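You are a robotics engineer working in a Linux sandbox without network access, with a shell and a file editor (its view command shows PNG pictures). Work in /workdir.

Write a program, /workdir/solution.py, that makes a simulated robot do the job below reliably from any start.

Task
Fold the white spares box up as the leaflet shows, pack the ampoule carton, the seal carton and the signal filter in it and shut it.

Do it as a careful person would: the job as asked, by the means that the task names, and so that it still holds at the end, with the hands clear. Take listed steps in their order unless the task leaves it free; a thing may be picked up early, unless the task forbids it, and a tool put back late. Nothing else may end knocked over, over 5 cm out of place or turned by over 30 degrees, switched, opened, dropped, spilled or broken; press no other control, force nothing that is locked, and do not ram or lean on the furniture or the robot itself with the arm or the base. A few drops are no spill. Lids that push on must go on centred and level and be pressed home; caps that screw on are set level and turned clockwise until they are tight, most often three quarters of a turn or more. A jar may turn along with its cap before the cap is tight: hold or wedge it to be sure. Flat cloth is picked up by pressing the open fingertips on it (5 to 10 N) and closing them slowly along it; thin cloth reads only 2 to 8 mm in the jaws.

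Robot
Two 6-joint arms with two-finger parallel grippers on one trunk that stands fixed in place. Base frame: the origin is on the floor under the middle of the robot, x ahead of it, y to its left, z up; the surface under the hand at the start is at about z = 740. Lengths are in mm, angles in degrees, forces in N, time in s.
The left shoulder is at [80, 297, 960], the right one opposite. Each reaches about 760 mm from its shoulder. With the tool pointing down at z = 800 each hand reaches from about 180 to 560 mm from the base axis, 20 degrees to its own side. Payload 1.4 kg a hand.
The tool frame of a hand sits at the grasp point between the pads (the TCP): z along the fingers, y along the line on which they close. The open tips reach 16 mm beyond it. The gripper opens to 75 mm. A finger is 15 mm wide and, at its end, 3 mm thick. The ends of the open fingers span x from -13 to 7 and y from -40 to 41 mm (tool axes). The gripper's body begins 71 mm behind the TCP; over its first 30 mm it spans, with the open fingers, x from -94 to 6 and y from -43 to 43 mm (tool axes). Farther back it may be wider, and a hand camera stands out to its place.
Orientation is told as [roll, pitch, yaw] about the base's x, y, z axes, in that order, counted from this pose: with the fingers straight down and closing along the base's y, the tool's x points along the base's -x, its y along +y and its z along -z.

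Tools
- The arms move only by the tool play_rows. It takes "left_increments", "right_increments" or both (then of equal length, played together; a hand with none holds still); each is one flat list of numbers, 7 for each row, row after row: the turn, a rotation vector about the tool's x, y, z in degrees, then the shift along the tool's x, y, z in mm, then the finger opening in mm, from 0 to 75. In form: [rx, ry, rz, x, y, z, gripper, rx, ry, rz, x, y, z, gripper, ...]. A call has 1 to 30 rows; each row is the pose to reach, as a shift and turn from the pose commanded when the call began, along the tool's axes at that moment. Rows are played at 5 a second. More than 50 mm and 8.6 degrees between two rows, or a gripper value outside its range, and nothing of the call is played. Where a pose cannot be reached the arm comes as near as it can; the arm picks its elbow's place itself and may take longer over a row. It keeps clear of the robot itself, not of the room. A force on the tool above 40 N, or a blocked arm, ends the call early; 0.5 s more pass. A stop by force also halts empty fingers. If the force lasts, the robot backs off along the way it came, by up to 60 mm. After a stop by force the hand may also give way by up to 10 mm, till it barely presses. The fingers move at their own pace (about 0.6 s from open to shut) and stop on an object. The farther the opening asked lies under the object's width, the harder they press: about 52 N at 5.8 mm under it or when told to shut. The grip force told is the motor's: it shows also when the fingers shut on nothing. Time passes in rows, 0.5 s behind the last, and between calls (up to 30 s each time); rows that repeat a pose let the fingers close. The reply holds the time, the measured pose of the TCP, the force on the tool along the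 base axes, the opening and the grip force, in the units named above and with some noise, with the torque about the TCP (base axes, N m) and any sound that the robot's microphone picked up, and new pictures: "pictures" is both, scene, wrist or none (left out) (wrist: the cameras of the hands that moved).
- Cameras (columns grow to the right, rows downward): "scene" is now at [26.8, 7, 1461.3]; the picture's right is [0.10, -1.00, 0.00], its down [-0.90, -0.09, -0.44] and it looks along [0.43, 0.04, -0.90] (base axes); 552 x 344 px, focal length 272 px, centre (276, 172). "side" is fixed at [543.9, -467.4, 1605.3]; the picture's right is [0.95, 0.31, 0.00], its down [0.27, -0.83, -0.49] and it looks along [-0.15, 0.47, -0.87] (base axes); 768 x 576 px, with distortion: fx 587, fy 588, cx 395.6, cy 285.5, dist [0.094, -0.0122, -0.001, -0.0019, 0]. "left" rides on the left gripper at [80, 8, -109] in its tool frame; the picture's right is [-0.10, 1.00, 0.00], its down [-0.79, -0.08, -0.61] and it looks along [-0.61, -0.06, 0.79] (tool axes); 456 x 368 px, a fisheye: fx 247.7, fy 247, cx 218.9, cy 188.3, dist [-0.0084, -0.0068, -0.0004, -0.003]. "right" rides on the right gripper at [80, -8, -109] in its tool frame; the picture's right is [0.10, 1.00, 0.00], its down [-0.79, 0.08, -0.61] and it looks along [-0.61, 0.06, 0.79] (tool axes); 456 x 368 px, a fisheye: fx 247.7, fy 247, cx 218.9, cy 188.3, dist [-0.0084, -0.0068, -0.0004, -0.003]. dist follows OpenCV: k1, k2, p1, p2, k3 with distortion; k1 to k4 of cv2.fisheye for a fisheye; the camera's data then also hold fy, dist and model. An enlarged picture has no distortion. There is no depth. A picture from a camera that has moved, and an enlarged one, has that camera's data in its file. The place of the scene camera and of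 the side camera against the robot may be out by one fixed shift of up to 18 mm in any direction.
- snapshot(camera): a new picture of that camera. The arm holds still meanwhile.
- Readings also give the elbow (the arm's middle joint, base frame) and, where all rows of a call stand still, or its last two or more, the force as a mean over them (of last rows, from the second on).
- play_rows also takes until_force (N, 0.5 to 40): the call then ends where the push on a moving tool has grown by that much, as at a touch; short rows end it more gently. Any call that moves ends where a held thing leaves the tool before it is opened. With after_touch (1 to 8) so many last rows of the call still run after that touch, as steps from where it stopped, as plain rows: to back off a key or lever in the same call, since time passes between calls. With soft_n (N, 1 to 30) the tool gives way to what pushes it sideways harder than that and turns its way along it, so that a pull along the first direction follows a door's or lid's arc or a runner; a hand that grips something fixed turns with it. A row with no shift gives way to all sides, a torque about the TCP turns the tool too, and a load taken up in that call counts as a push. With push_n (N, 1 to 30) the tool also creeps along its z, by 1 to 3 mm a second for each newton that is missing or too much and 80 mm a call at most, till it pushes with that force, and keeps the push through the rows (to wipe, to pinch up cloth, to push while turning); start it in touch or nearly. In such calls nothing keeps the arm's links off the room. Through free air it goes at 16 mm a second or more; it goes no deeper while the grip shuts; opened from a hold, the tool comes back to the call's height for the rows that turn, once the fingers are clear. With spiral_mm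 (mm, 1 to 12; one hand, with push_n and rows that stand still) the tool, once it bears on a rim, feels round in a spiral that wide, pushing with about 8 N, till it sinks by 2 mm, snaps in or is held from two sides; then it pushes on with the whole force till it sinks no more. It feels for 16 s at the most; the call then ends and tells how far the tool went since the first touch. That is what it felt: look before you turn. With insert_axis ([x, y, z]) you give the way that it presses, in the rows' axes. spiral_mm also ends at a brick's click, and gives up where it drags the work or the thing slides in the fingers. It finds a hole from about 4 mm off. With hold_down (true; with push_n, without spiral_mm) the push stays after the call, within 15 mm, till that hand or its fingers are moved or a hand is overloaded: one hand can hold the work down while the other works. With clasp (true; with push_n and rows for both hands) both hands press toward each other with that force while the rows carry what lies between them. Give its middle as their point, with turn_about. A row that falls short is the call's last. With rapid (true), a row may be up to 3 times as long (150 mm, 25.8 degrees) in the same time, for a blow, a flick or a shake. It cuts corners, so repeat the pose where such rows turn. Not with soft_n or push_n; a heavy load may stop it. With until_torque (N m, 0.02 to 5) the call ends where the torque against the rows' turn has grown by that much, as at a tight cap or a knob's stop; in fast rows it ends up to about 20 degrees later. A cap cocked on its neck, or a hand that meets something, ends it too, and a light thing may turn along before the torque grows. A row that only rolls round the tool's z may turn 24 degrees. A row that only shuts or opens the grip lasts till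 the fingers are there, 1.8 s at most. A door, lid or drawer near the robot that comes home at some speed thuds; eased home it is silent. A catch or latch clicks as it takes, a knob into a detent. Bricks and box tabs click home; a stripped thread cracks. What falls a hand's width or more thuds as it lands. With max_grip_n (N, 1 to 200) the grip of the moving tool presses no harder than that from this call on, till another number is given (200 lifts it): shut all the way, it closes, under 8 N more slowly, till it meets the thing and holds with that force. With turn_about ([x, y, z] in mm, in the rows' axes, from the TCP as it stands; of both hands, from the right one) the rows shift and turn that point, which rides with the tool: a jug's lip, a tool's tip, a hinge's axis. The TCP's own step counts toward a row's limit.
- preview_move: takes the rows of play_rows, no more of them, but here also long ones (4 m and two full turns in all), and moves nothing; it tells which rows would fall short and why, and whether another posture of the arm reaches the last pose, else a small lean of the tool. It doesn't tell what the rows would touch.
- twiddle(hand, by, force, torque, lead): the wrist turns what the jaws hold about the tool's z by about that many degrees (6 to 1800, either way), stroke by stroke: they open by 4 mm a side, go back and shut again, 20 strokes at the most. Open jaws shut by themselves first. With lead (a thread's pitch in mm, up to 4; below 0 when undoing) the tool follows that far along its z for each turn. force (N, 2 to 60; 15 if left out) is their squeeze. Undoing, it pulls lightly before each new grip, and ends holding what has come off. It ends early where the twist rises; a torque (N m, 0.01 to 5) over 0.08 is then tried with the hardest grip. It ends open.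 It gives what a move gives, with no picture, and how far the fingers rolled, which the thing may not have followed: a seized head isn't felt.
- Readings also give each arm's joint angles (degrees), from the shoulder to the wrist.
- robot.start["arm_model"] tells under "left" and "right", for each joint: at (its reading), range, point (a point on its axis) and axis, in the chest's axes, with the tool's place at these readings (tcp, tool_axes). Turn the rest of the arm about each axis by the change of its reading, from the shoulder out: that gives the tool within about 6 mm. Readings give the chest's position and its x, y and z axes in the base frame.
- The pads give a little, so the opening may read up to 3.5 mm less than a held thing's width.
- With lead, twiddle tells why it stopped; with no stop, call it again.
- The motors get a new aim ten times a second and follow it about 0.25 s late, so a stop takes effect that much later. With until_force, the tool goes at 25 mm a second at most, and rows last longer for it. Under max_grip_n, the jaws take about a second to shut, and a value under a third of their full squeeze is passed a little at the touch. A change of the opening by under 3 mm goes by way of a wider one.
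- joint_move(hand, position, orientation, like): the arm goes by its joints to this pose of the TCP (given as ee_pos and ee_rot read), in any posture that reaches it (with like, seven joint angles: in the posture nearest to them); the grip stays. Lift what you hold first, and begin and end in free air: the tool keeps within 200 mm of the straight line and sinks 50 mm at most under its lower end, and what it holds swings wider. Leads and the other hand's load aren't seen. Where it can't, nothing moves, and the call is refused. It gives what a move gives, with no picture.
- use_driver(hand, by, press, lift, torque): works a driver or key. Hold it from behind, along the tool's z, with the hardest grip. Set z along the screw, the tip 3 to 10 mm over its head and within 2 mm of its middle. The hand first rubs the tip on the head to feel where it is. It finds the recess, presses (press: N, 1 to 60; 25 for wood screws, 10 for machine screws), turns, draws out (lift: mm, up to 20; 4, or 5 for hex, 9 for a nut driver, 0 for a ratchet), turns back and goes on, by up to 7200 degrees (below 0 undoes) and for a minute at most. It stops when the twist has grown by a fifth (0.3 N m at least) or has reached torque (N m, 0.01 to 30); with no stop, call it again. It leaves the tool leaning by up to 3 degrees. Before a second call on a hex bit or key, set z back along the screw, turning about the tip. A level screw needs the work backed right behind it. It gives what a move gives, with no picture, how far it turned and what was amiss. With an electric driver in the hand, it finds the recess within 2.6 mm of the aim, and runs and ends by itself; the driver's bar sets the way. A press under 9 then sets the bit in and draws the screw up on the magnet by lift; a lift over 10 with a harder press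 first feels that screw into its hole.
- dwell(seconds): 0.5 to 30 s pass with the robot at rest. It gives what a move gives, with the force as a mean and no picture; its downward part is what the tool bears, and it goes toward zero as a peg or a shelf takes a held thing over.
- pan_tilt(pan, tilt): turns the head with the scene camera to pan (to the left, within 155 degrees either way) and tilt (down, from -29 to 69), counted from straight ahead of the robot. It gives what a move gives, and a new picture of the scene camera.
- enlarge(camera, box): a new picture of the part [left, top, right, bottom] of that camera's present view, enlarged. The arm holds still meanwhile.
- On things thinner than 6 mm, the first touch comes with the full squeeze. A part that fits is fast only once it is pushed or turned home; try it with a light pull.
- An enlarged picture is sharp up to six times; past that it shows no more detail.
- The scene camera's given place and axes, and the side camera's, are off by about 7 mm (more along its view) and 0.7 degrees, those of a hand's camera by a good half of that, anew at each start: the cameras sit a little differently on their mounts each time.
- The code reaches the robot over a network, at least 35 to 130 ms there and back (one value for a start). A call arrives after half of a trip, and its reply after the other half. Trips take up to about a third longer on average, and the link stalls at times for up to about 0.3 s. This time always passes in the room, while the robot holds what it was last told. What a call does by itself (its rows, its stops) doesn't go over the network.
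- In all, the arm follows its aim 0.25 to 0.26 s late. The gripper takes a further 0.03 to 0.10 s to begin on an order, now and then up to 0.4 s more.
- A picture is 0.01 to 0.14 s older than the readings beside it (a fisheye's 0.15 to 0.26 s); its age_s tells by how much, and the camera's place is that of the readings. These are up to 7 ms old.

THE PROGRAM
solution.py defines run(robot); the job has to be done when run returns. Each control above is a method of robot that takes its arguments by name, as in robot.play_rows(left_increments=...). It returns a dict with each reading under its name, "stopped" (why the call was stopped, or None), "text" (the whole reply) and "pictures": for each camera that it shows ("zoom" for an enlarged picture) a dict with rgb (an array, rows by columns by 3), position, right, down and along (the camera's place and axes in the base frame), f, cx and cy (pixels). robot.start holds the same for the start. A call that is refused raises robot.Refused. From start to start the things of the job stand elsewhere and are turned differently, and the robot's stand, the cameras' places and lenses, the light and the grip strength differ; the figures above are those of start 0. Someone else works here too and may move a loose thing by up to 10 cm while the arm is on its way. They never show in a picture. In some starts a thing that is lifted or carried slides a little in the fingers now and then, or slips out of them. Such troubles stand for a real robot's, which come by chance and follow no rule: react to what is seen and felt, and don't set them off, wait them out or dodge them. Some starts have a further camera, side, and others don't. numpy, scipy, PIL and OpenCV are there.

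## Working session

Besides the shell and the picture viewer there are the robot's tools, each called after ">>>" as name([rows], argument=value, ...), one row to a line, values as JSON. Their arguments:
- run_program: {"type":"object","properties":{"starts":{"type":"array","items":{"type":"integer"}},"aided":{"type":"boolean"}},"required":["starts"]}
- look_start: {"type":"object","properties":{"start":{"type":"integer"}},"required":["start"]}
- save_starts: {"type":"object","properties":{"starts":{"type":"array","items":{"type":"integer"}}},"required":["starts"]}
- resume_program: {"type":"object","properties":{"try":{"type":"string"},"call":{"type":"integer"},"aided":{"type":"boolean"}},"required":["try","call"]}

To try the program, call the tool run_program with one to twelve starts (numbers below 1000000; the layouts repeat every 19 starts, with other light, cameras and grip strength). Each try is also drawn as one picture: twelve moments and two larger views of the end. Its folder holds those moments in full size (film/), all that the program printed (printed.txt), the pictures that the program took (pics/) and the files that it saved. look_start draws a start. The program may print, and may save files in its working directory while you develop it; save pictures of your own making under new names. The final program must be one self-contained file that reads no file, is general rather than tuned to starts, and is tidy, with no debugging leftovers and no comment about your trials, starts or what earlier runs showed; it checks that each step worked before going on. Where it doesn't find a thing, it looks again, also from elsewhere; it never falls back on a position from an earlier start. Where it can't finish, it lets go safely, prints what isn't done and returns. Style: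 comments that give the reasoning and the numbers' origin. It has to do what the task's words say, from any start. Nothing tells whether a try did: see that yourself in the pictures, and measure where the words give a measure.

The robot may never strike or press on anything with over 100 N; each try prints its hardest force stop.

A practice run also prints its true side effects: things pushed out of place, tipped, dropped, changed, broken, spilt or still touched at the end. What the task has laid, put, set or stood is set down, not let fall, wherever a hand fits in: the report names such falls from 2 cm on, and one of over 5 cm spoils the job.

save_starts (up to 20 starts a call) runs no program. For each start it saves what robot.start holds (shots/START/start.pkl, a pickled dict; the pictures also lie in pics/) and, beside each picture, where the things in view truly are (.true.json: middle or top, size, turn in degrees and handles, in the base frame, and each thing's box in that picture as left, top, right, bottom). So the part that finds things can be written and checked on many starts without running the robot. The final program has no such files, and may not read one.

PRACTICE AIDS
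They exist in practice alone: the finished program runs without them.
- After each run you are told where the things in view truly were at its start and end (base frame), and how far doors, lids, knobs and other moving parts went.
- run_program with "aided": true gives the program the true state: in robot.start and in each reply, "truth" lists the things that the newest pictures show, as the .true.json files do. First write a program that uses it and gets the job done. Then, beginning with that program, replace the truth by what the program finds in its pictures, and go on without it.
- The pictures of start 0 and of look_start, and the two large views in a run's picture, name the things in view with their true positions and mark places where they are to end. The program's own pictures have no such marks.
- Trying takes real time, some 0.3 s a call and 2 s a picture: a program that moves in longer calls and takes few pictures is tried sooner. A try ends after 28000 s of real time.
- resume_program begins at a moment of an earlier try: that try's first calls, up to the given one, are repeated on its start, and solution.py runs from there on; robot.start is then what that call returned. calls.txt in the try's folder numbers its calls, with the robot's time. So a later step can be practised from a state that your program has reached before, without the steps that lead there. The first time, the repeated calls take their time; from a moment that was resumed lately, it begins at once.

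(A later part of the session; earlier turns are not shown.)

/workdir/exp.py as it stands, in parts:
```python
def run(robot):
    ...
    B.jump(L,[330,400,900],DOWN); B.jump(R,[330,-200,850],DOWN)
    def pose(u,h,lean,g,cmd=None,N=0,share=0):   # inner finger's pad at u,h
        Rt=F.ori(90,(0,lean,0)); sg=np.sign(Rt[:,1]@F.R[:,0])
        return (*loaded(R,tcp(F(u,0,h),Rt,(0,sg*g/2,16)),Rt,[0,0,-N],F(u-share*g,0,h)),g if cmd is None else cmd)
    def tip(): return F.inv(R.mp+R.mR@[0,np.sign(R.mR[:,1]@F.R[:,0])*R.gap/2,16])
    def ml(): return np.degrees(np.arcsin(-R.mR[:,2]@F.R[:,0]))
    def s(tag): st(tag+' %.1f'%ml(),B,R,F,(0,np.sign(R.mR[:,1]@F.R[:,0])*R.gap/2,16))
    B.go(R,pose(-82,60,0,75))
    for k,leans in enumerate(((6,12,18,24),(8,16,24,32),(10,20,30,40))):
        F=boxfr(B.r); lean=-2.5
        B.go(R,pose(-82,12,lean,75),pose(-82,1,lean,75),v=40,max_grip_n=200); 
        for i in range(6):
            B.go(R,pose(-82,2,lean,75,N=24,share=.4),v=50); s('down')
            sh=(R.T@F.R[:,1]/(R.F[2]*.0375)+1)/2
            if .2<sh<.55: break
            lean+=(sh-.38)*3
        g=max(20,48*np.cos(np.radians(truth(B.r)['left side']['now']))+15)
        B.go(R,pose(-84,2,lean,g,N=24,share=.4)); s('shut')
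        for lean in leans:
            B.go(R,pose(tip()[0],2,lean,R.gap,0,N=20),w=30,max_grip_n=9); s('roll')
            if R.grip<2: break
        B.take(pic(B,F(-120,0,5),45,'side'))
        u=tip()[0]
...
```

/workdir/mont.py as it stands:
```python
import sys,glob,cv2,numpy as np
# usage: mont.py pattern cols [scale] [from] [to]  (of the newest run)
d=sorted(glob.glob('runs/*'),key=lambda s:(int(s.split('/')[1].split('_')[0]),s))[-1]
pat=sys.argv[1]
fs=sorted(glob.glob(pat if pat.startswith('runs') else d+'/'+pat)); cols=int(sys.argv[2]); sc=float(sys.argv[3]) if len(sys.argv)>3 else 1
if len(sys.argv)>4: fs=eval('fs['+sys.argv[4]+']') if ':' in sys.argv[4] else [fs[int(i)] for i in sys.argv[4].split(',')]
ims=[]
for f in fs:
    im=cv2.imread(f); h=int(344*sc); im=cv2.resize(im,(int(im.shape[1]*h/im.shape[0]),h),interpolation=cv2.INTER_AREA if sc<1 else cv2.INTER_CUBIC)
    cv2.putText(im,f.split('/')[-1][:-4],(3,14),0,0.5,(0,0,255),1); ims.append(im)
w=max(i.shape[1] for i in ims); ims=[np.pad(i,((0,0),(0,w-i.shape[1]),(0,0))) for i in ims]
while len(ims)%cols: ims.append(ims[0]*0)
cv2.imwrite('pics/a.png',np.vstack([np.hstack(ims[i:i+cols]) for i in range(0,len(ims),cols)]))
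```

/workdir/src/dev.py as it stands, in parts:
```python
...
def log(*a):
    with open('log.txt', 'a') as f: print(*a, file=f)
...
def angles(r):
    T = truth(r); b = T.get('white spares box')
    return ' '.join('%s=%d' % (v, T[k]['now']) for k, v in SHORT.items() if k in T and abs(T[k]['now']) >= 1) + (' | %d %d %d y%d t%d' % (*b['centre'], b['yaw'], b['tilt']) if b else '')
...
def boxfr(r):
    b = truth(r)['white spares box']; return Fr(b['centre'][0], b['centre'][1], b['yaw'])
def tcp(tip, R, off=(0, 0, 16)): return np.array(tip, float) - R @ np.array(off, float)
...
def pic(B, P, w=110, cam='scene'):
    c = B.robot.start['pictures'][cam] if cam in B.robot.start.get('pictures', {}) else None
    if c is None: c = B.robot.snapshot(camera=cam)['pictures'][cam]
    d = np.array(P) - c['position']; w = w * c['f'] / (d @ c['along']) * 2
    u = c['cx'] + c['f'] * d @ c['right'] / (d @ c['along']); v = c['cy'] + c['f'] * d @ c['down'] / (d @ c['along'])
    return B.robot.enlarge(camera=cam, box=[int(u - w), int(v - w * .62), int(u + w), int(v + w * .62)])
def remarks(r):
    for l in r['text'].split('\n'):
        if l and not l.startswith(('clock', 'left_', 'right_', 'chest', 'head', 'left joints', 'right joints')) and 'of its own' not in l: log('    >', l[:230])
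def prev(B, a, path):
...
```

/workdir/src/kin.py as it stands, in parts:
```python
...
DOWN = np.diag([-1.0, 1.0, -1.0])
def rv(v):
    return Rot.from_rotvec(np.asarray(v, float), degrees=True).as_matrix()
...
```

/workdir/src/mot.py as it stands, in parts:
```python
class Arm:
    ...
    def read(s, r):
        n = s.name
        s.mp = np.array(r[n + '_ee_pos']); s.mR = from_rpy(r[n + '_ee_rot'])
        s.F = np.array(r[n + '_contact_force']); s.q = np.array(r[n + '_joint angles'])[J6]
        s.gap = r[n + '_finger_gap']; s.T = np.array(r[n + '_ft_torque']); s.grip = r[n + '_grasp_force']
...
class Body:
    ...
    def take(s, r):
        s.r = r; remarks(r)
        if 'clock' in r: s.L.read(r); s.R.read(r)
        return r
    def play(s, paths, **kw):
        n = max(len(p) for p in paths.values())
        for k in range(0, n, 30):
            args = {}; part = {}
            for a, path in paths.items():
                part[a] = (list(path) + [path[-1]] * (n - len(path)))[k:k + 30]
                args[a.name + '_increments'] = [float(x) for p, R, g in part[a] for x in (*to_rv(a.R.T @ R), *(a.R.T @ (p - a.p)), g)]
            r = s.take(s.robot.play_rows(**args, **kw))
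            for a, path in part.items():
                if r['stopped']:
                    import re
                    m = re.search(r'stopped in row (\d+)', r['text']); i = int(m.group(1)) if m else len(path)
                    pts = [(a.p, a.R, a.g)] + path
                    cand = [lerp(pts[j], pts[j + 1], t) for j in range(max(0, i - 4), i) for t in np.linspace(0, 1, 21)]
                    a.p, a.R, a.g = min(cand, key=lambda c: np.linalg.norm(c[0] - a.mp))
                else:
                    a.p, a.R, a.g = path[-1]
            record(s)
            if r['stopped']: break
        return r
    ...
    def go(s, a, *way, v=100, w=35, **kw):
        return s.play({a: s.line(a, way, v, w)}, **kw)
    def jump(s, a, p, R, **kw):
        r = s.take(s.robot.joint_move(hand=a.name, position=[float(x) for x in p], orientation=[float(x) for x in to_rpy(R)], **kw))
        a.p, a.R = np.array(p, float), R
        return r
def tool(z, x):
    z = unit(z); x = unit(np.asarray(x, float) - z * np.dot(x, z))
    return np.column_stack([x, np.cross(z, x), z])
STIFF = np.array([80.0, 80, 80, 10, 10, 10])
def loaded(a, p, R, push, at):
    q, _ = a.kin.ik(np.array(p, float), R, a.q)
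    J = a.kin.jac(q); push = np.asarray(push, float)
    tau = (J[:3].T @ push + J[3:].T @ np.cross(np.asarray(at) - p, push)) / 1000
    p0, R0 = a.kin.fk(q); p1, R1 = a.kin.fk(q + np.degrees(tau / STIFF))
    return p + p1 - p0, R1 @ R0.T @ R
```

View /workdir/pics/a.png

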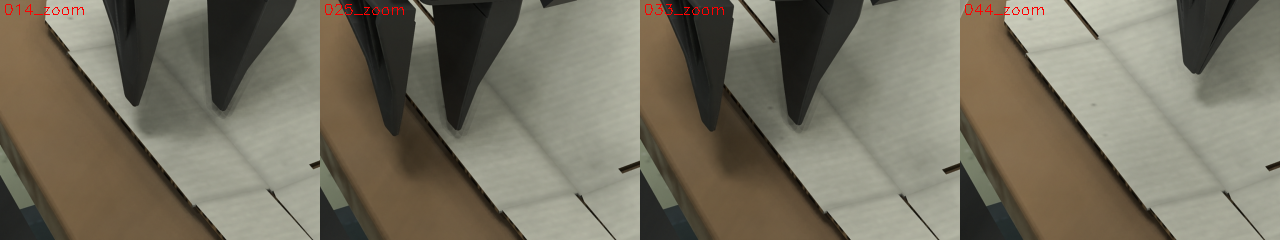

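```bash
cd /workdir
python3 - <<'EOF'
s=open('src/mot.py').read()
s=s.replace("""                if r['stopped']:
                    import re""","""                if 'is now the measured one' in r['text'] or a.name + ' hand out of reach' in r['text']:
                    a.p, a.R, a.g = a.mp, a.mR, path[-1][2]
                elif r['stopped']:
                    import re""").replace("[80.0, 80, 80, 10, 10, 10]","[80.0, 80, 80, 12, 10, 10]")
open('src/mot.py','w').write(s)
s=open('src/dev.py').read()
s=s.replace("'left joints',","'stops so far', 'left joints',")
open('src/dev.py','w').write(s)
s=open('exp.py').read()
s=s.replace("((6,12,18,24),(8,16,24,32),(10,20,30,40))","((5,11),(8,16,24),(10,20,30))")
s=s.replace("            if .2<sh<.55: break","            if .2<sh<.55 or k: break").replace("lean=-2.5","lean=-1.8 if k==0 else -.5").replace("N=24,share=.4","N=22,share=.4*(k==0)")
s=s.replace("        B.go(R,pose(-84,2,lean,g,N=22,share=.4*(k==0))); s('shut')","        B.go(R,pose(-84,2,lean,g,g if k==0 else 0,N=22,share=.4*(k==0)),max_grip_n=9 if k else 200); s('shut')")
open('exp.py','w').write(s)
EOF
./mk
```

```text
(no output)
```

>>> run_program(starts=[11], aided=true)

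```text
start 11: the program ran to its end; ended at 49 s after 32 calls; force stops 1, the hardest at 40 N; side effects: none; picture: runs/016_start11/film.png
truly, at the start (base frame, mm): white spares box middle [419.0, -66.0, 741.0], turned 4.0 degrees; ampoule carton middle [333.0, -492.0, 750.0], turned -94.0 degrees; white spares box inside top [419.0, -64.0, 743.0], turned 4.0 degrees; seal carton middle [483.0, -355.0, 750.0], turned 173.0 degrees; signal filter middle [631.0, 226.0, 750.0], turned -100.0 degrees; white spares box left back ear middle [286.0, 29.0, 741.0], turned to 0.0 degrees (shut 90.0, open 0.0); white spares box left side middle [294.0, -75.0, 741.0], turned to 0.0 degrees (shut 90.0, open 0.0); white spares box left lid wing middle [288.0, 134.0, 741.0], turned to 0.0 degrees (shut 90.0, open 0.0); white spares box left front ear middle [302.0, -183.0, 741.0], turned to -0.0 degrees (shut 90.0, open 0.0); white spares box back wall middle [411.0, 40.0, 741.0], turned to -0.0 degrees (shut 90.0, open 0.0); white spares box inner wall middle [431.0, -225.0, 741.0], turned to -0.0 degrees (shut 90.0, open 0.0); white spares box wall top middle [429.0, -199.0, 741.0], turned to -0.0 degrees (shut 90.0, open 0.0); white spares box lid middle [403.0, 140.0, 741.0], turned to 0.0 degrees (shut 90.0, open 0.0); white spares box front wall middle [427.0, -171.0, 741.0], turned to -0.0 degrees (shut 90.0, open 0.0); white spares box lid flap middle [396.0, 236.0, 741.0], turned to 0.0 degrees (shut 90.0, open 0.0); white spares box right back ear middle [536.0, 49.0, 741.0], turned to 0.0 degrees (shut 90.0, open 0.0)
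truly, at the end (base frame, mm): white spares box middle [411.0, -65.0, 742.0], turned 5.0 degrees; ampoule carton middle [333.0, -492.0, 750.0], turned -94.0 degrees; white spares box inside top [411.0, -63.0, 743.0], turned 5.0 degrees; seal carton middle [483.0, -355.0, 750.0], turned 173.0 degrees; signal filter middle [631.0, 226.0, 750.0], turned -100.0 degrees; white spares box left side middle [286.0, -76.0, 742.0], turned to 0.3 degrees (shut 90.0, open 0.0); white spares box left front ear middle [296.0, -183.0, 742.0], turned to 0.4 degrees (shut 90.0, open 0.0); white spares box left back ear middle [277.0, 29.0, 742.0], turned to 0.4 degrees (shut 90.0, open 0.0); white spares box front wall middle [420.0, -170.0, 742.0], turned to 0.2 degrees (shut 90.0, open 0.0); white spares box back wall middle [402.0, 40.0, 742.0], turned to -0.0 degrees (shut 90.0, open 0.0); white spares box wall top middle [423.0, -198.0, 742.0], turned to 0.0 degrees (shut 90.0, open 0.0); white spares box inner wall middle [425.0, -225.0, 742.0], turned to 0.0 degrees (shut 90.0, open 0.0); white spares box left lid wing middle [277.0, 133.0, 742.0], turned to 0.2 degrees (shut 90.0, open 0.0); white spares box lid flap middle [384.0, 236.0, 741.0], turned to 0.0 degrees (shut 90.0, open 0.0); white spares box right side middle [536.0, -54.0, 742.0], turned to 0.0 degrees (shut 90.0, open 0.0); white spares box lid middle [393.0, 140.0, 741.0], turned to 0.0 degrees (shut 90.0, open 0.0)
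truly, parts that move: white spares box left back ear turns from 90 (shut) to 0 (open) degrees: 0 at the start, 0 to 0.4 on the way, 0.4 at the end; white spares box left side turns from 90 (shut) to 0 (open) degrees: 0 at the start, 0 to 9.1 on the way, 0.3 at the end; white spares box left lid wing turns from 90 (shut) to 0 (open) degrees: 0 at the start, 0 to 0.2 on the way, 0.2 at the end; white spares box left front ear turns from 90 (shut) to 0 (open) degrees: -0 at the start, -0 to 0.4 on the way, 0.4 at the end; white spares box back wall turns from 90 (shut) to 0 (open) degrees: -0 at the start, -0 to 0.1 on the way, -0 at the end; white spares box inner wall turns from 90 (shut) to 0 (open) degrees: -0 at the start, -0 to -0 on the way, 0 at the end; white spares box wall top turns from 90 (shut) to 0 (open) degrees: -0 at the start, -0 to -0 on the way, 0 at the end; white spares box lid turns from 90 (shut) to 0 (open) degrees: 0 at the start, -0.1 to 0 on the way, 0 at the end
```

```bash
cd /workdir; ./lg2; python3 mont.py 'pics/*zoom.png' 4 0.7
```

```text
down -1.4 tip [-82.6 0.8 1.5] F [ 0.2 1.1 22. ] T [ 0.3 -1.7 -1.3] g 74.9 0.0 | 419 -66 741 y4 t0
shut -1.4 tip [-87. 0.9 1.7] F [-4.3 -0.5 21.5] T [ 0.7 -7.6 0.1] g 65.6 14.6 | 418 -66 741 y4 t0
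roll 4.8 tip [-88.5 0.7 2.1] F [-2.6 -0.1 18.8] T [ 0.1 -8.6 -0.6] g 64.2 5.0 Ls=9 | 418 -66 741 y4 t0
roll 9.7 tip [-90.4 1.3 2.3] F [-2.2 -1.5 18.1] T [ 0.7 -5.1 0.3] g 49.0 0.1 | 416 -65 741 y4 t0
open 11.6 tip [-91.4 -1.8 12.6] F [ 2.2 0.5 -1.3] T [-0. -0.3 0.2] g 74.9 0.1 | 417 -65 742 y4 t0
down 0.0 tip [-84.1 1.1 0.7] F [ 0.6 1.5 22. ] T [ 0.2 -8.8 0. ] g 74.9 0.0 | 417 -65 741 y4 t0
 > stopped in row 1 (right hand): the force on the tool passed its limit at 40 N (the readings are from after the stop); the commanded pose is now the measured one
shut -1.6 STOP tip [-80. -2.2 5.7] F [ 1.2 0.9 -0.3] T [-0.9 -0.1 -0.2] g 69.2 0.0 | 421 -65 742 y5 t0
roll 8.0 tip [-88.5 1.3 2. ] F [-0.2 -2.5 20. ] T [-0.3 -6.3 -0.4] g 52.7 0.0 | 419 -65 741 y5 t0
open 10.2 tip [-94.9 -3.3 7.5] F [ 2. 1.6 -2.3] T [-0.3 0.5 0.1] g 74.8 0.1 | 418 -65 741 y5 t0
down 1.9 tip [-91.9 1.4 0.8] F [ 1.5 0.7 22.5] T [-1. -8.5 0.2] g 74.6 0.1 | 418 -65 741 y5 t0
shut 0.9 tip [-93.3 1.9 1. ] F [ 3.4 -0.4 22.7] T [-0.4 -2.2 0.8] g 55.5 7.0 | 417 -65 741 y5 t0
roll 8.8 tip [-91.2 1.7 2.1] F [-1.2 -1.8 20.3] T [-0.3 -5.7 0.1] g 46.3 0.1 | 416 -65 741 y5 t0
open 12.5 tip [-98.1 -2.7 9.5] F [ 1.6 0.6 -0.8] T [-0.9 0.4 0.6] g 74.9 0.1 | 415 -65 741 y5 t0
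down 2.0 tip [-101.8 2.9 2.8] F [ 0.1 -0.5 15.2] T [-0.9 -4.4 -0.6] g 74.8 0.0 | 415 -65 741 y5 t0
shut 2.1 tip [-105.3 1.9 2.5] F [-4.9 -2.7 17. ] T [ 0.7 -3.3 0.7] g 34.9 0.1 | 412 -65 741 y5 t0
shut 2.6 tip [-106.7 2. 2.9] F [-0.6 0.9 15.3] T [-0.6 -1.6 0.2] g 19.3 0.1 | 411 -65 741 y5 t0
shut 2.9 tip [-107.9 2.4 3.1] F [-2.1 -0.3 15.5] T [ 0.2 -1.3 -0.1] g 8.6 0.0 | 410 -64 741 y5 t0
over 16.9 tip [-108.3 1.7 4. ] F [-3.8 -2.5 7.2] T [ 0. -0.7 -0.2] g 0.0 44.7 | 408 -64 741 y5 t0
over 32.6 tip [-108.4 0.6 4.7] F [-7.2 -2.2 7.4] T [-0.1 0. -0.4] g 0.0 44.8 | 408 -64 741 y5 t0
open 1.9 tip [-92.5 0.2 63.9] F [-0.6 -0.1 -1.3] T [ 0.4 -0. -0.1] g 30.0 0.0 | 411 -65 742 y5 t0
dwell 1.9 tip [-92.5 0.3 63.8] F [ 1. -0.3 -0.4] T [0. 0.1 0.3] g 30.0 0.1 | 411 -65 742 y5 t0
```

View /workdir/pics/a.png

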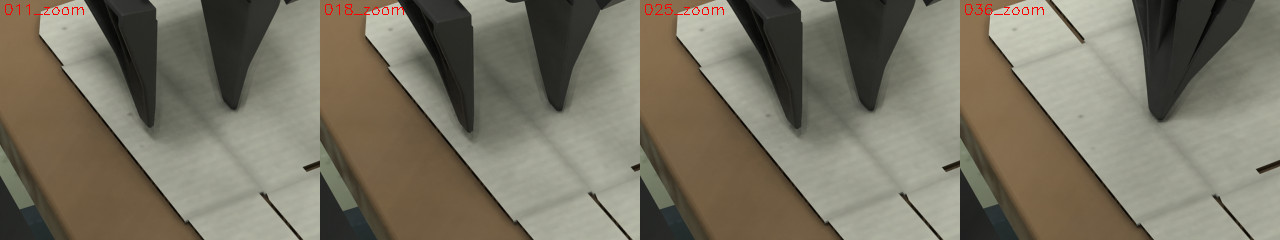

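```bash
cd /workdir
cat > exp.py <<'EOF'
UP=np.array([0,0,1.])
def pinch(B,a,name,hu,hv,e,length,xs,N=18,steps=((18,7),(15,15),(12,24),(9,33)),shot=False):
    F=boxfr(B.r); H=F(hu,hv,0); e=F.R@np.array([*e,0.]); ax=np.cross(UP,e); x=ax*np.sign(ax@F.R@np.array([*xs,0.]))
    R0=tool(-UP,x); sg=np.sign(R0[:,1]@e)
    def pose(d,h,lean,g,N=0,share=0):
        Rt=rv(ax*lean)@R0; P=H+e*d+UP*h
        return (*loaded(a,tcp(P,Rt,(0,sg*g/2,16)),Rt,-N*UP,P-e*share*g),g)
    def tip(): t=a.mp+a.mR@[0,sg*a.gap/2,16]-H; return np.array([t@e,t[2]])
    def s(tag): log(name,tag,'lean %.1f'%np.degrees(np.arcsin(-a.mR[:,2]@e)),tip(),'N %.0f Fe %.0f T %.2f'%(a.F[2],a.F@e,a.T@ax),'g',a.gap,a.grip,angles(B.r))
    d0=75-length-6; lean=-2
    B.go(a,(a.p+UP*(850-a.p[2]),None,75),(pose(d0,90,0,75)),v=200,w=42)
    B.go(a,pose(d0,12,lean,75),pose(d0,1,lean,75),v=80)
    for i in range(6):
        B.go(a,pose(d0,2,lean,75,N=N+4,share=.4),v=60)
        sh=(a.T@ax/(a.F[2]*.0375)+1)/2
        if .25<sh<.6: break
        lean+=(sh-.42)*3
    s('down%d'%i)
    g=min(length+steps[0][0],67); d=tip()[0]-(75-g)/2
    B.go(a,pose(d,2,lean,g,N=N+4,share=.4)); s('shut')
    for k,(dd,lean) in enumerate(steps):
        B.go(a,pose(tip()[0],2,lean,g-3*k,N=N),w=25); s('roll')
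        if a.grip<1.5 or B.r['stopped']: break
    if shot: B.take(pic(B,H,45,'side'))
    d=tip()[0]
    B.go(a,pose(d,3,lean,a.gap+15 if a.gap<60 else 75),pose(d,25,lean,75),pose(d,80,0,75)); s('open')
def run(robot):
    B=Body(robot); L,R=B.L,B.R
    B.jump(L,[330,400,900],DOWN); B.jump(R,[330,-200,850],DOWN)
    B.take(robot.snapshot(camera='scene'))
    pinch(B,R,'Ls',-101.5,0,(1,0),48,(0,-1))
    pinch(B,R,'Rs',101.5,0,(-1,0),48,(0,-1),N=14)
    B.go(R,([330,-350,900],DOWN,75))
    pinch(B,L,'Lw',-97,220,(1,0),40,(0,1),N=14)
    pinch(B,L,'fl',0,282.7,(0,-1),40,(-1,0),N=18)
    pinch(B,R,'iw',0,-133,(0,1),50,(-1,0),N=18)
    B.take(pic(B,[420,0,740],170,'side'))
EOF
./mk
```

```text
(no output)
```

>>> run_program(starts=[11], aided=true)

```text
start 11: the program ran to its end; ended at 77 s after 54 calls; force stops 0; side effects: none; picture: runs/017_start11/film.png
truly, at the start (base frame, mm): white spares box middle [419.0, -66.0, 741.0], turned 4.0 degrees; ampoule carton middle [333.0, -492.0, 750.0], turned -94.0 degrees; white spares box inside top [419.0, -64.0, 743.0], turned 4.0 degrees; seal carton middle [483.0, -355.0, 750.0], turned 173.0 degrees; signal filter middle [631.0, 226.0, 750.0], turned -100.0 degrees; white spares box left back ear middle [286.0, 29.0, 741.0], turned to 0.0 degrees (shut 90.0, open 0.0); white spares box left side middle [294.0, -75.0, 741.0], turned to 0.0 degrees (shut 90.0, open 0.0); white spares box left lid wing middle [288.0, 134.0, 741.0], turned to 0.0 degrees (shut 90.0, open 0.0); white spares box left front ear middle [302.0, -183.0, 741.0], turned to -0.0 degrees (shut 90.0, open 0.0); white spares box back wall middle [411.0, 40.0, 741.0], turned to -0.0 degrees (shut 90.0, open 0.0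); white spares box inner wall middle [431.0, -225.0, 741.0], turned to -0.0 degrees (shut 90.0, open 0.0); white spares box wall top middle [429.0, -199.0, 741.0], turned to -0.0 degrees (shut 90.0, open 0.0); white spares box lid middle [403.0, 140.0, 741.0], turned to 0.0 degrees (shut 90.0, open 0.0); white spares box front wall middle [427.0, -171.0, 741.0], turned to -0.0 degrees (shut 90.0, open 0.0); white spares box lid flap middle [396.0, 236.0, 741.0], turned to 0.0 degrees (shut 90.0, open 0.0); white spares box right back ear middle [536.0, 49.0, 741.0], turned to 0.0 degrees (shut 90.0, open 0.0)
truly, at the end (base frame, mm): white spares box middle [418.0, -60.0, 742.0], turned 4.0 degrees; ampoule carton middle [333.0, -492.0, 750.0], turned -94.0 degrees; white spares box inside top [418.0, -58.0, 743.0], turned 4.0 degrees; seal carton middle [483.0, -355.0, 750.0], turned 173.0 degrees; signal filter middle [631.0, 226.0, 750.0], turned -100.0 degrees; white spares box inner wall middle [431.0, -220.0, 742.0], turned to -0.4 degrees (shut 90.0, open 0.0); white spares box wall top middle [429.0, -193.0, 742.0], turned to 0.9 degrees (shut 90.0, open 0.0); white spares box front wall middle [427.0, -165.0, 742.0], turned to -0.0 degrees (shut 90.0, open 0.0); white spares box lid flap middle [395.0, 241.0, 746.0], turned to 13.7 degrees (shut 90.0, open 0.0); white spares box lid middle [402.0, 146.0, 741.0], turned to 0.0 degrees (shut 90.0, open 0.0); white spares box left front ear middle [302.0, -177.0, 742.0], turned to 0.3 degrees (shut 90.0, open 0.0); white spares box right front ear middle [552.0, -157.0, 742.0], turned to 0.2 degrees (shut 90.0, open 0.0); white spares box right lid wing middle [517.0, 158.0, 742.0], turned to 0.5 degrees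 (shut 90.0, open 0.0); white spares box left lid wing middle [287.0, 140.0, 742.0], turned to 0.4 degrees (shut 90.0, open 0.0); white spares box left side middle [293.0, -70.0, 742.0], turned to 0.1 degrees (shut 90.0, open 0.0); white spares box right side middle [544.0, -50.0, 742.0], turned to 0.2 degrees (shut 90.0, open 0.0)
truly, parts that move: white spares box left back ear turns from 90 (shut) to 0 (open) degrees: 0 at the start, 0 to 0.2 on the way, 0.2 at the end; white spares box left side turns from 90 (shut) to 0 (open) degrees: 0 at the start, 0 to 11.8 on the way, 0.1 at the end; white spares box left lid wing turns from 90 (shut) to 0 (open) degrees: 0 at the start, 0 to 10.7 on the way, 0.4 at the end; white spares box left front ear turns from 90 (shut) to 0 (open) degrees: -0 at the start, -0 to 0.3 on the way, 0.3 at the end; white spares box back wall turns from 90 (shut) to 0 (open) degrees: -0 at the start, -0.6 to 0.1 on the way, -0.2 at the end; white spares box inner wall turns from 90 (shut) to 0 (open) degrees: -0 at the start, -0.4 to 12.2 on the way, -0.4 at the end; white spares box wall top turns from 90 (shut) to 0 (open) degrees: -0 at the start, -0 to 12.9 on the way, 0.9 at the end; white spares box lid turns from 90 (shut) to 0 (open) degrees: 0 at the start, -0.1 to 0.5 on the way, 0 at the end
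```

```bash
cd /workdir; ./lg2; python3 mont.py 'pics/*zoom.png' 1 1.3
```

```text
 > taken
Ls down0 lean -1.5 [19.1 1.7] N 22 Fe 1 T 0.02 g 74.9 0.0 | 419 -66 741 y4 t0
Ls shut lean -1.6 [15.4 1.9] N 21 Fe -1 T -0.26 g 68.4 13.7 | 417 -66 741 y4 t0
Ls roll lean 6.4 [16.2 2.3] N 18 Fe -3 T -0.88 g 67.8 10.5 Ls=11 | 417 -66 741 y4 t0
Ls roll lean 14.8 [14.2 2.5] N 16 Fe -2 T -0.54 g 62.4 0.0 | 419 -66 741 y4 t0
Ls open lean 0.6 [12.9 77.6] N -1 Fe 4 T 0.05 g 74.9 0.1 | 418 -66 741 y4 t0
 > right hand out of reach, approached as far as the arm can: row 8 (row 8: joint 4 at its end (1 is at the shoulder); short by 36.0 mm and 0.0 degrees)
 > right hand out of reach, approached as far as the arm can: row 1 (row 1: joint 4 at its end (1 is at the shoulder); short by 3.0 mm and 0.0 degrees)
 > right hand out of reach, approached as far as the arm can: row 6 (row 6: joint 4 at its end (1 is at the shoulder); short by 11.0 mm and 1.0 degrees)
 > right hand out of reach, approached as far as the arm can: row 2 (row 2: the arm can't take that pose from this posture; short by 11.0 mm and 1.0 degrees)
 > right hand out of reach, approached as far as the arm can: row 2 (row 2: the arm can't take that pose from this posture; short by 11.0 mm and 1.0 degrees)
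 > right hand out of reach, approached as far as the arm can: row 2 (row 2: the arm can't take that pose from this posture; short by 10.0 mm and 1.0 degrees)
 > right hand out of reach, approached as far as the arm can: row 3 (row 3: the arm can't take that pose from this posture; short by 12.0 mm and 1.0 degrees)
 > right hand out of reach, approached as far as the arm can: row 4 (row 4: the arm can't take that pose from this posture; short by 12.0 mm and 1.0 degrees)
Rs down5 lean -3.7 [56.7 5.2] N 20 Fe 5 T 0.60 g 74.4 0.0 | 419 -66 741 y5 t0
 > stopped in row 4 (right hand): the arm was blocked (hand on something outside); the commanded pose is now the measured one
Rs shut lean 0.5 [58.8 7. ] N 1 Fe 5 T 0.01 g 66.5 0.1 | 418 -67 741 y4 t0
Rs roll lean 7.1 [53. 1.7] N 18 Fe -1 T -0.48 g 66.0 0.1 | 418 -67 741 y4 t0
Rs open lean 1.0 [50. 68.] N 1 Fe 6 T 0.12 g 75.0 0.0 | 418 -66 741 y5 t0
Lw down5 lean 0.4 [28.3 -0.5] N 17 Fe 2 T 0.21 g 75.0 0.0 | 418 -66 742 y5 t0
Lw shut lean 0.3 [20.2 -0.5] N 16 Fe -1 T -0.54 g 60.1 13.9 | 418 -66 742 y5 t0
Lw roll lean 6.6 [20.5 0.6] N 14 Fe -3 T -0.65 g 59.8 11.9 Lw=10 | 418 -66 742 y5 t0
Lw roll lean 15.4 [17.4 1.5] N 17 Fe -3 T -0.50 g 54.6 0.1 | 419 -67 742 y4 t0
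Lw open lean 0.7 [17.5 75.9] N -1 Fe 4 T 0.11 g 75.1 0.1 | 419 -65 742 y4 t0
fl down1 lean -2.8 [26.4 1.9] N 24 Fe 1 T -0.11 g 75.1 0.2 | 419 -65 742 y4 t0
fl shut lean -3.2 [17.9 1.6] N 21 Fe -0 T -0.29 g 60.2 12.8 | 419 -63 742 y4 t0
fl roll lean 6.1 [18. 1.6] N 20 Fe -2 T -0.88 g 59.6 9.2 fl=14 | 419 -63 742 y4 t0
fl roll lean 14.3 [15.8 2.2] N 18 Fe -3 T -0.70 g 55.3 5.6 fl=26 | 419 -63 742 y4 t0
fl roll lean 23.0 [15.1 2.2] N 20 Fe -3 T -0.63 g 52.8 2.1 fl=38 | 419 -63 742 y4 t0
fl roll lean 32.6 [13.4 2.5] N 19 Fe -2 T -0.39 g 48.0 0.0 fl=13 | 419 -66 742 y4 t0
fl open lean 0.9 [11.2 76. ] N 0 Fe 0 T 0.05 g 74.6 0.2 fl=13 | 418 -65 742 y4 t0
iw down1 lean -2.0 [25.4 -1.2] N 30 Fe -0 T 0.19 g 74.9 0.0 fl=13 | 418 -65 742 y4 t0
iw shut lean -2.1 [24.8 -1.3] N 28 Fe -3 T -0.33 g 69.7 17.5 fl=13 | 418 -64 742 y4 t0
iw roll lean 6.4 [25.4 -0.6] N 25 Fe -4 T -0.94 g 69.3 14.5 wt=6 iw=6 fl=13 | 418 -64 742 y4 t0
iw roll lean 14.8 [24.7 0.1] N 23 Fe -4 T -0.76 g 65.7 8.3 wt=12 iw=12 fl=13 | 418 -63 742 y4 t0
iw roll lean 24.4 [22.8 0.4] N 22 Fe -1 T -0.48 g 59.9 0.1 fl=13 | 419 -61 742 y5 t0
iw open lean -1.5 [27.8 59.9] N -0 Fe 1 T 0.10 g 75.0 0.1 fl=13 | 418 -60 742 y4 t0
```

View /workdir/pics/a.png

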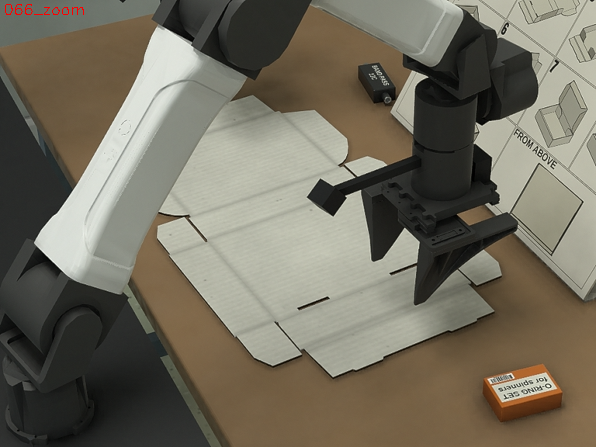

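```bash
cd /workdir && ls && cat src/mot.py && cat src/dev.py
```

```text
exp.py
geo.py
lg
lg2
mk
mont.py
pics
rect.py
runs
sheet.py
shots
solution.py
src
start0
summ.py
t.py
class Arm:
    def __init__(s, name, st):
        s.name = name
        s.kin = Kin(st['arm_model'][name], np.array(st['chest position'])) if 'arm_model' in st else None
        s.p = np.array(st[name + '_ee_pos']); s.R = from_rpy(st[name + '_ee_rot']); s.g = 75.0
    def read(s, r):
        n = s.name
        s.mp = np.array(r[n + '_ee_pos']); s.mR = from_rpy(r[n + '_ee_rot'])
        s.F = np.array(r[n + '_contact_force']); s.q = np.array(r[n + '_joint angles'])[J6]
        s.gap = r[n + '_finger_gap']; s.T = np.array(r[n + '_ft_torque']); s.grip = r[n + '_grasp_force']
def lerp(a, b, t):
    return (a[0] + t * (b[0] - a[0]), rv(t * to_rv(b[1] @ a[1].T)) @ a[1], b[2])
class Body:
    def __init__(s, robot):
        s.robot = robot; s.r = robot.start
        s.L = Arm('left', s.r); s.R = Arm('right', s.r); s.take(s.r)
    def take(s, r):
        s.r = r; remarks(r)
        if 'clock' in r: s.L.read(r); s.R.read(r)
        return r
    def play(s, paths, **kw):
        n = max(len(p) for p in paths.values())
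        for k in range(0, n, 30):
            args = {}; part = {}
            for a, path in paths.items():
                part[a] = (list(path) + [path[-1]] * (n - len(path)))[k:k + 30]
                args[a.name + '_increments'] = [float(x) for p, R, g in part[a] for x in (*to_rv(a.R.T @ R), *(a.R.T @ (p - a.p)), g)]
            r = s.take(s.robot.play_rows(**args, **kw))
            for a, path in part.items():
                if 'is now the measured one' in r['text'] or a.name + ' hand out of reach' in r['text']:
                    a.p, a.R, a.g = a.mp, a.mR, path[-1][2]
                elif r['stopped']:
                    import re
                    m = re.search(r'stopped in row (\d+)', r['text']); i = int(m.group(1)) if m else len(path)
                    pts = [(a.p, a.R, a.g)] + path
                    cand = [lerp(pts[j], pts[j + 1], t) for j in range(max(0, i - 4), i) for t in np.linspace(0, 1, 21)]
                    a.p, a.R, a.g = min(cand, key=lambda c: np.linalg.norm(c[0] - a.mp))
                else:
                    a.p, a.R, a.g = path[-1]
            record(s)
            if r['stopped']: break
        return r
    def line(s, a, way, v=100, w=35, start=None):
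        cur = start or (a.p, a.R, a.g); out = []
        for p, R, g in way:
            nxt = (cur[0] if p is None else np.array(p, float), cur[1] if R is None else R, cur[2] if g is None else g)
            n = int(np.ceil(max(np.linalg.norm(nxt[0] - cur[0]) / (v / 5), np.linalg.norm(to_rv(nxt[1] @ cur[1].T)) / (w / 5), 1e-3)))
            out += [lerp(cur, nxt, (i + 1) / n) for i in range(n)]; cur = nxt
        return out
    def go(s, a, *way, v=100, w=35, **kw):
        return s.play({a: s.line(a, way, v, w)}, **kw)
    def jump(s, a, p, R, **kw):
        r = s.take(s.robot.joint_move(hand=a.name, position=[float(x) for x in p], orientation=[float(x) for x in to_rpy(R)], **kw))
        a.p, a.R = np.array(p, float), R
        return r
def tool(z, x):
    z = unit(z); x = unit(np.asarray(x, float) - z * np.dot(x, z))
    return np.column_stack([x, np.cross(z, x), z])
STIFF = np.array([80.0, 80, 80, 12, 10, 10])
def loaded(a, p, R, push, at):
    q, _ = a.kin.ik(np.array(p, float), R, a.q)
    J = a.kin.jac(q); push = np.asarray(push, float)
    tau = (J[:3].T @ push + J[3:].T @ np.cross(np.asarray(at) - p, push)) / 1000
    p0, R0 = a.kin.fk(q); p1, R1 = a.kin.fk(q + np.degrees(tau / STIFF))
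    return p + p1 - p0, R1 @ R0.T @ R
np.set_printoptions(precision=1, suppress=True, linewidth=200)
def log(*a):
    with open('log.txt', 'a') as f: print(*a, file=f)
def show(tag, B, a):
    r = B.r
    log(tag, a.name[0], 't', r.get('clock'), 'STOP' if r['stopped'] else '', 'p', a.mp, 'err', a.mp - a.p, 'rerr', to_rv(a.mR @ a.R.T), 'F', a.F, 'gap', a.gap)
def truth(r):
    return {t['name'].replace('white spares box ', ''): t for t in r.get('truth', [])}
SHORT = {'left side':'Ls','right side':'Rs','left front ear':'Lfe','right front ear':'Rfe','left back ear':'Lbe','right back ear':'Rbe','front wall':'fw','wall top':'wt','inner wall':'iw','back wall':'bw','lid':'lid','left lid wing':'Lw','right lid wing':'Rw','lid flap':'fl'}
def angles(r):
    T = truth(r); b = T.get('white spares box')
    return ' '.join('%s=%d' % (v, T[k]['now']) for k, v in SHORT.items() if k in T and abs(T[k]['now']) >= 1) + (' | %d %d %d y%d t%d' % (*b['centre'], b['yaw'], b['tilt']) if b else '')
class Fr:
    def __init__(s, x, y, yaw):
        s.o = np.array([x, y, 740.0]); s.R = rv([0, 0, yaw]); s.yaw = yaw
    def __call__(s, u, v, h): return s.o + s.R @ np.array([u, v, h], float)
    def inv(s, p): return s.R.T @ (p - s.o)
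    def ori(s, yaw=0, tilt=(0, 0, 0)): return s.R @ rv(tilt) @ rv([0, 0, yaw]) @ DOWN
def boxfr(r):
    b = truth(r)['white spares box']; return Fr(b['centre'][0], b['centre'][1], b['yaw'])
def tcp(tip, R, off=(0, 0, 16)): return np.array(tip, float) - R @ np.array(off, float)
def st(tag, B, a, F, off=(0, 0, 16)):
    log(tag, 'STOP' if B.r['stopped'] else '', 'tip', F.inv(a.mp + a.mR @ np.array(off, float)), 'lag', F.R.T @ (a.p - a.mp), 'F', F.R.T @ a.F, 'T', F.R.T @ a.T * 10, 'rot', F.R.T @ to_rv(a.R @ a.mR.T), 'g', a.gap, a.grip, angles(B.r))
def pic(B, P, w=110, cam='scene'):
    c = B.robot.start['pictures'][cam] if cam in B.robot.start.get('pictures', {}) else None
    if c is None: c = B.robot.snapshot(camera=cam)['pictures'][cam]
    d = np.array(P) - c['position']; w = w * c['f'] / (d @ c['along']) * 2
    u = c['cx'] + c['f'] * d @ c['right'] / (d @ c['along']); v = c['cy'] + c['f'] * d @ c['down'] / (d @ c['along'])
    return B.robot.enlarge(camera=cam, box=[int(u - w), int(v - w * .62), int(u + w), int(v + w * .62)])
def remarks(r):
    for l in r['text'].split('\n'):
        if l and not l.startswith(('clock', 'left_', 'right_', 'chest', 'head', 'stops so far', 'left joints', 'right joints')) and 'of its own' not in l: log('    >', l[:230])
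def prev(B, a, path):
    rows = [float(x) for p, R, g in path for x in (*to_rv(a.R.T @ R), *(a.R.T @ (np.array(p) - a.p)), g)]
    return B.robot.preview_move(**{a.name + '_increments': rows})['text']

def record(B):
    import pickle
    with open('rec.pkl', 'ab') as f:
        pickle.dump({a.name: dict(p=a.p, R=a.R, mp=a.mp, mR=a.mR, q=a.q, F=a.F, T=a.T, gap=a.gap) for a in (B.L, B.R)} | {'truth': B.r.get('truth'), 'stopped': B.r['stopped']}, f)
```

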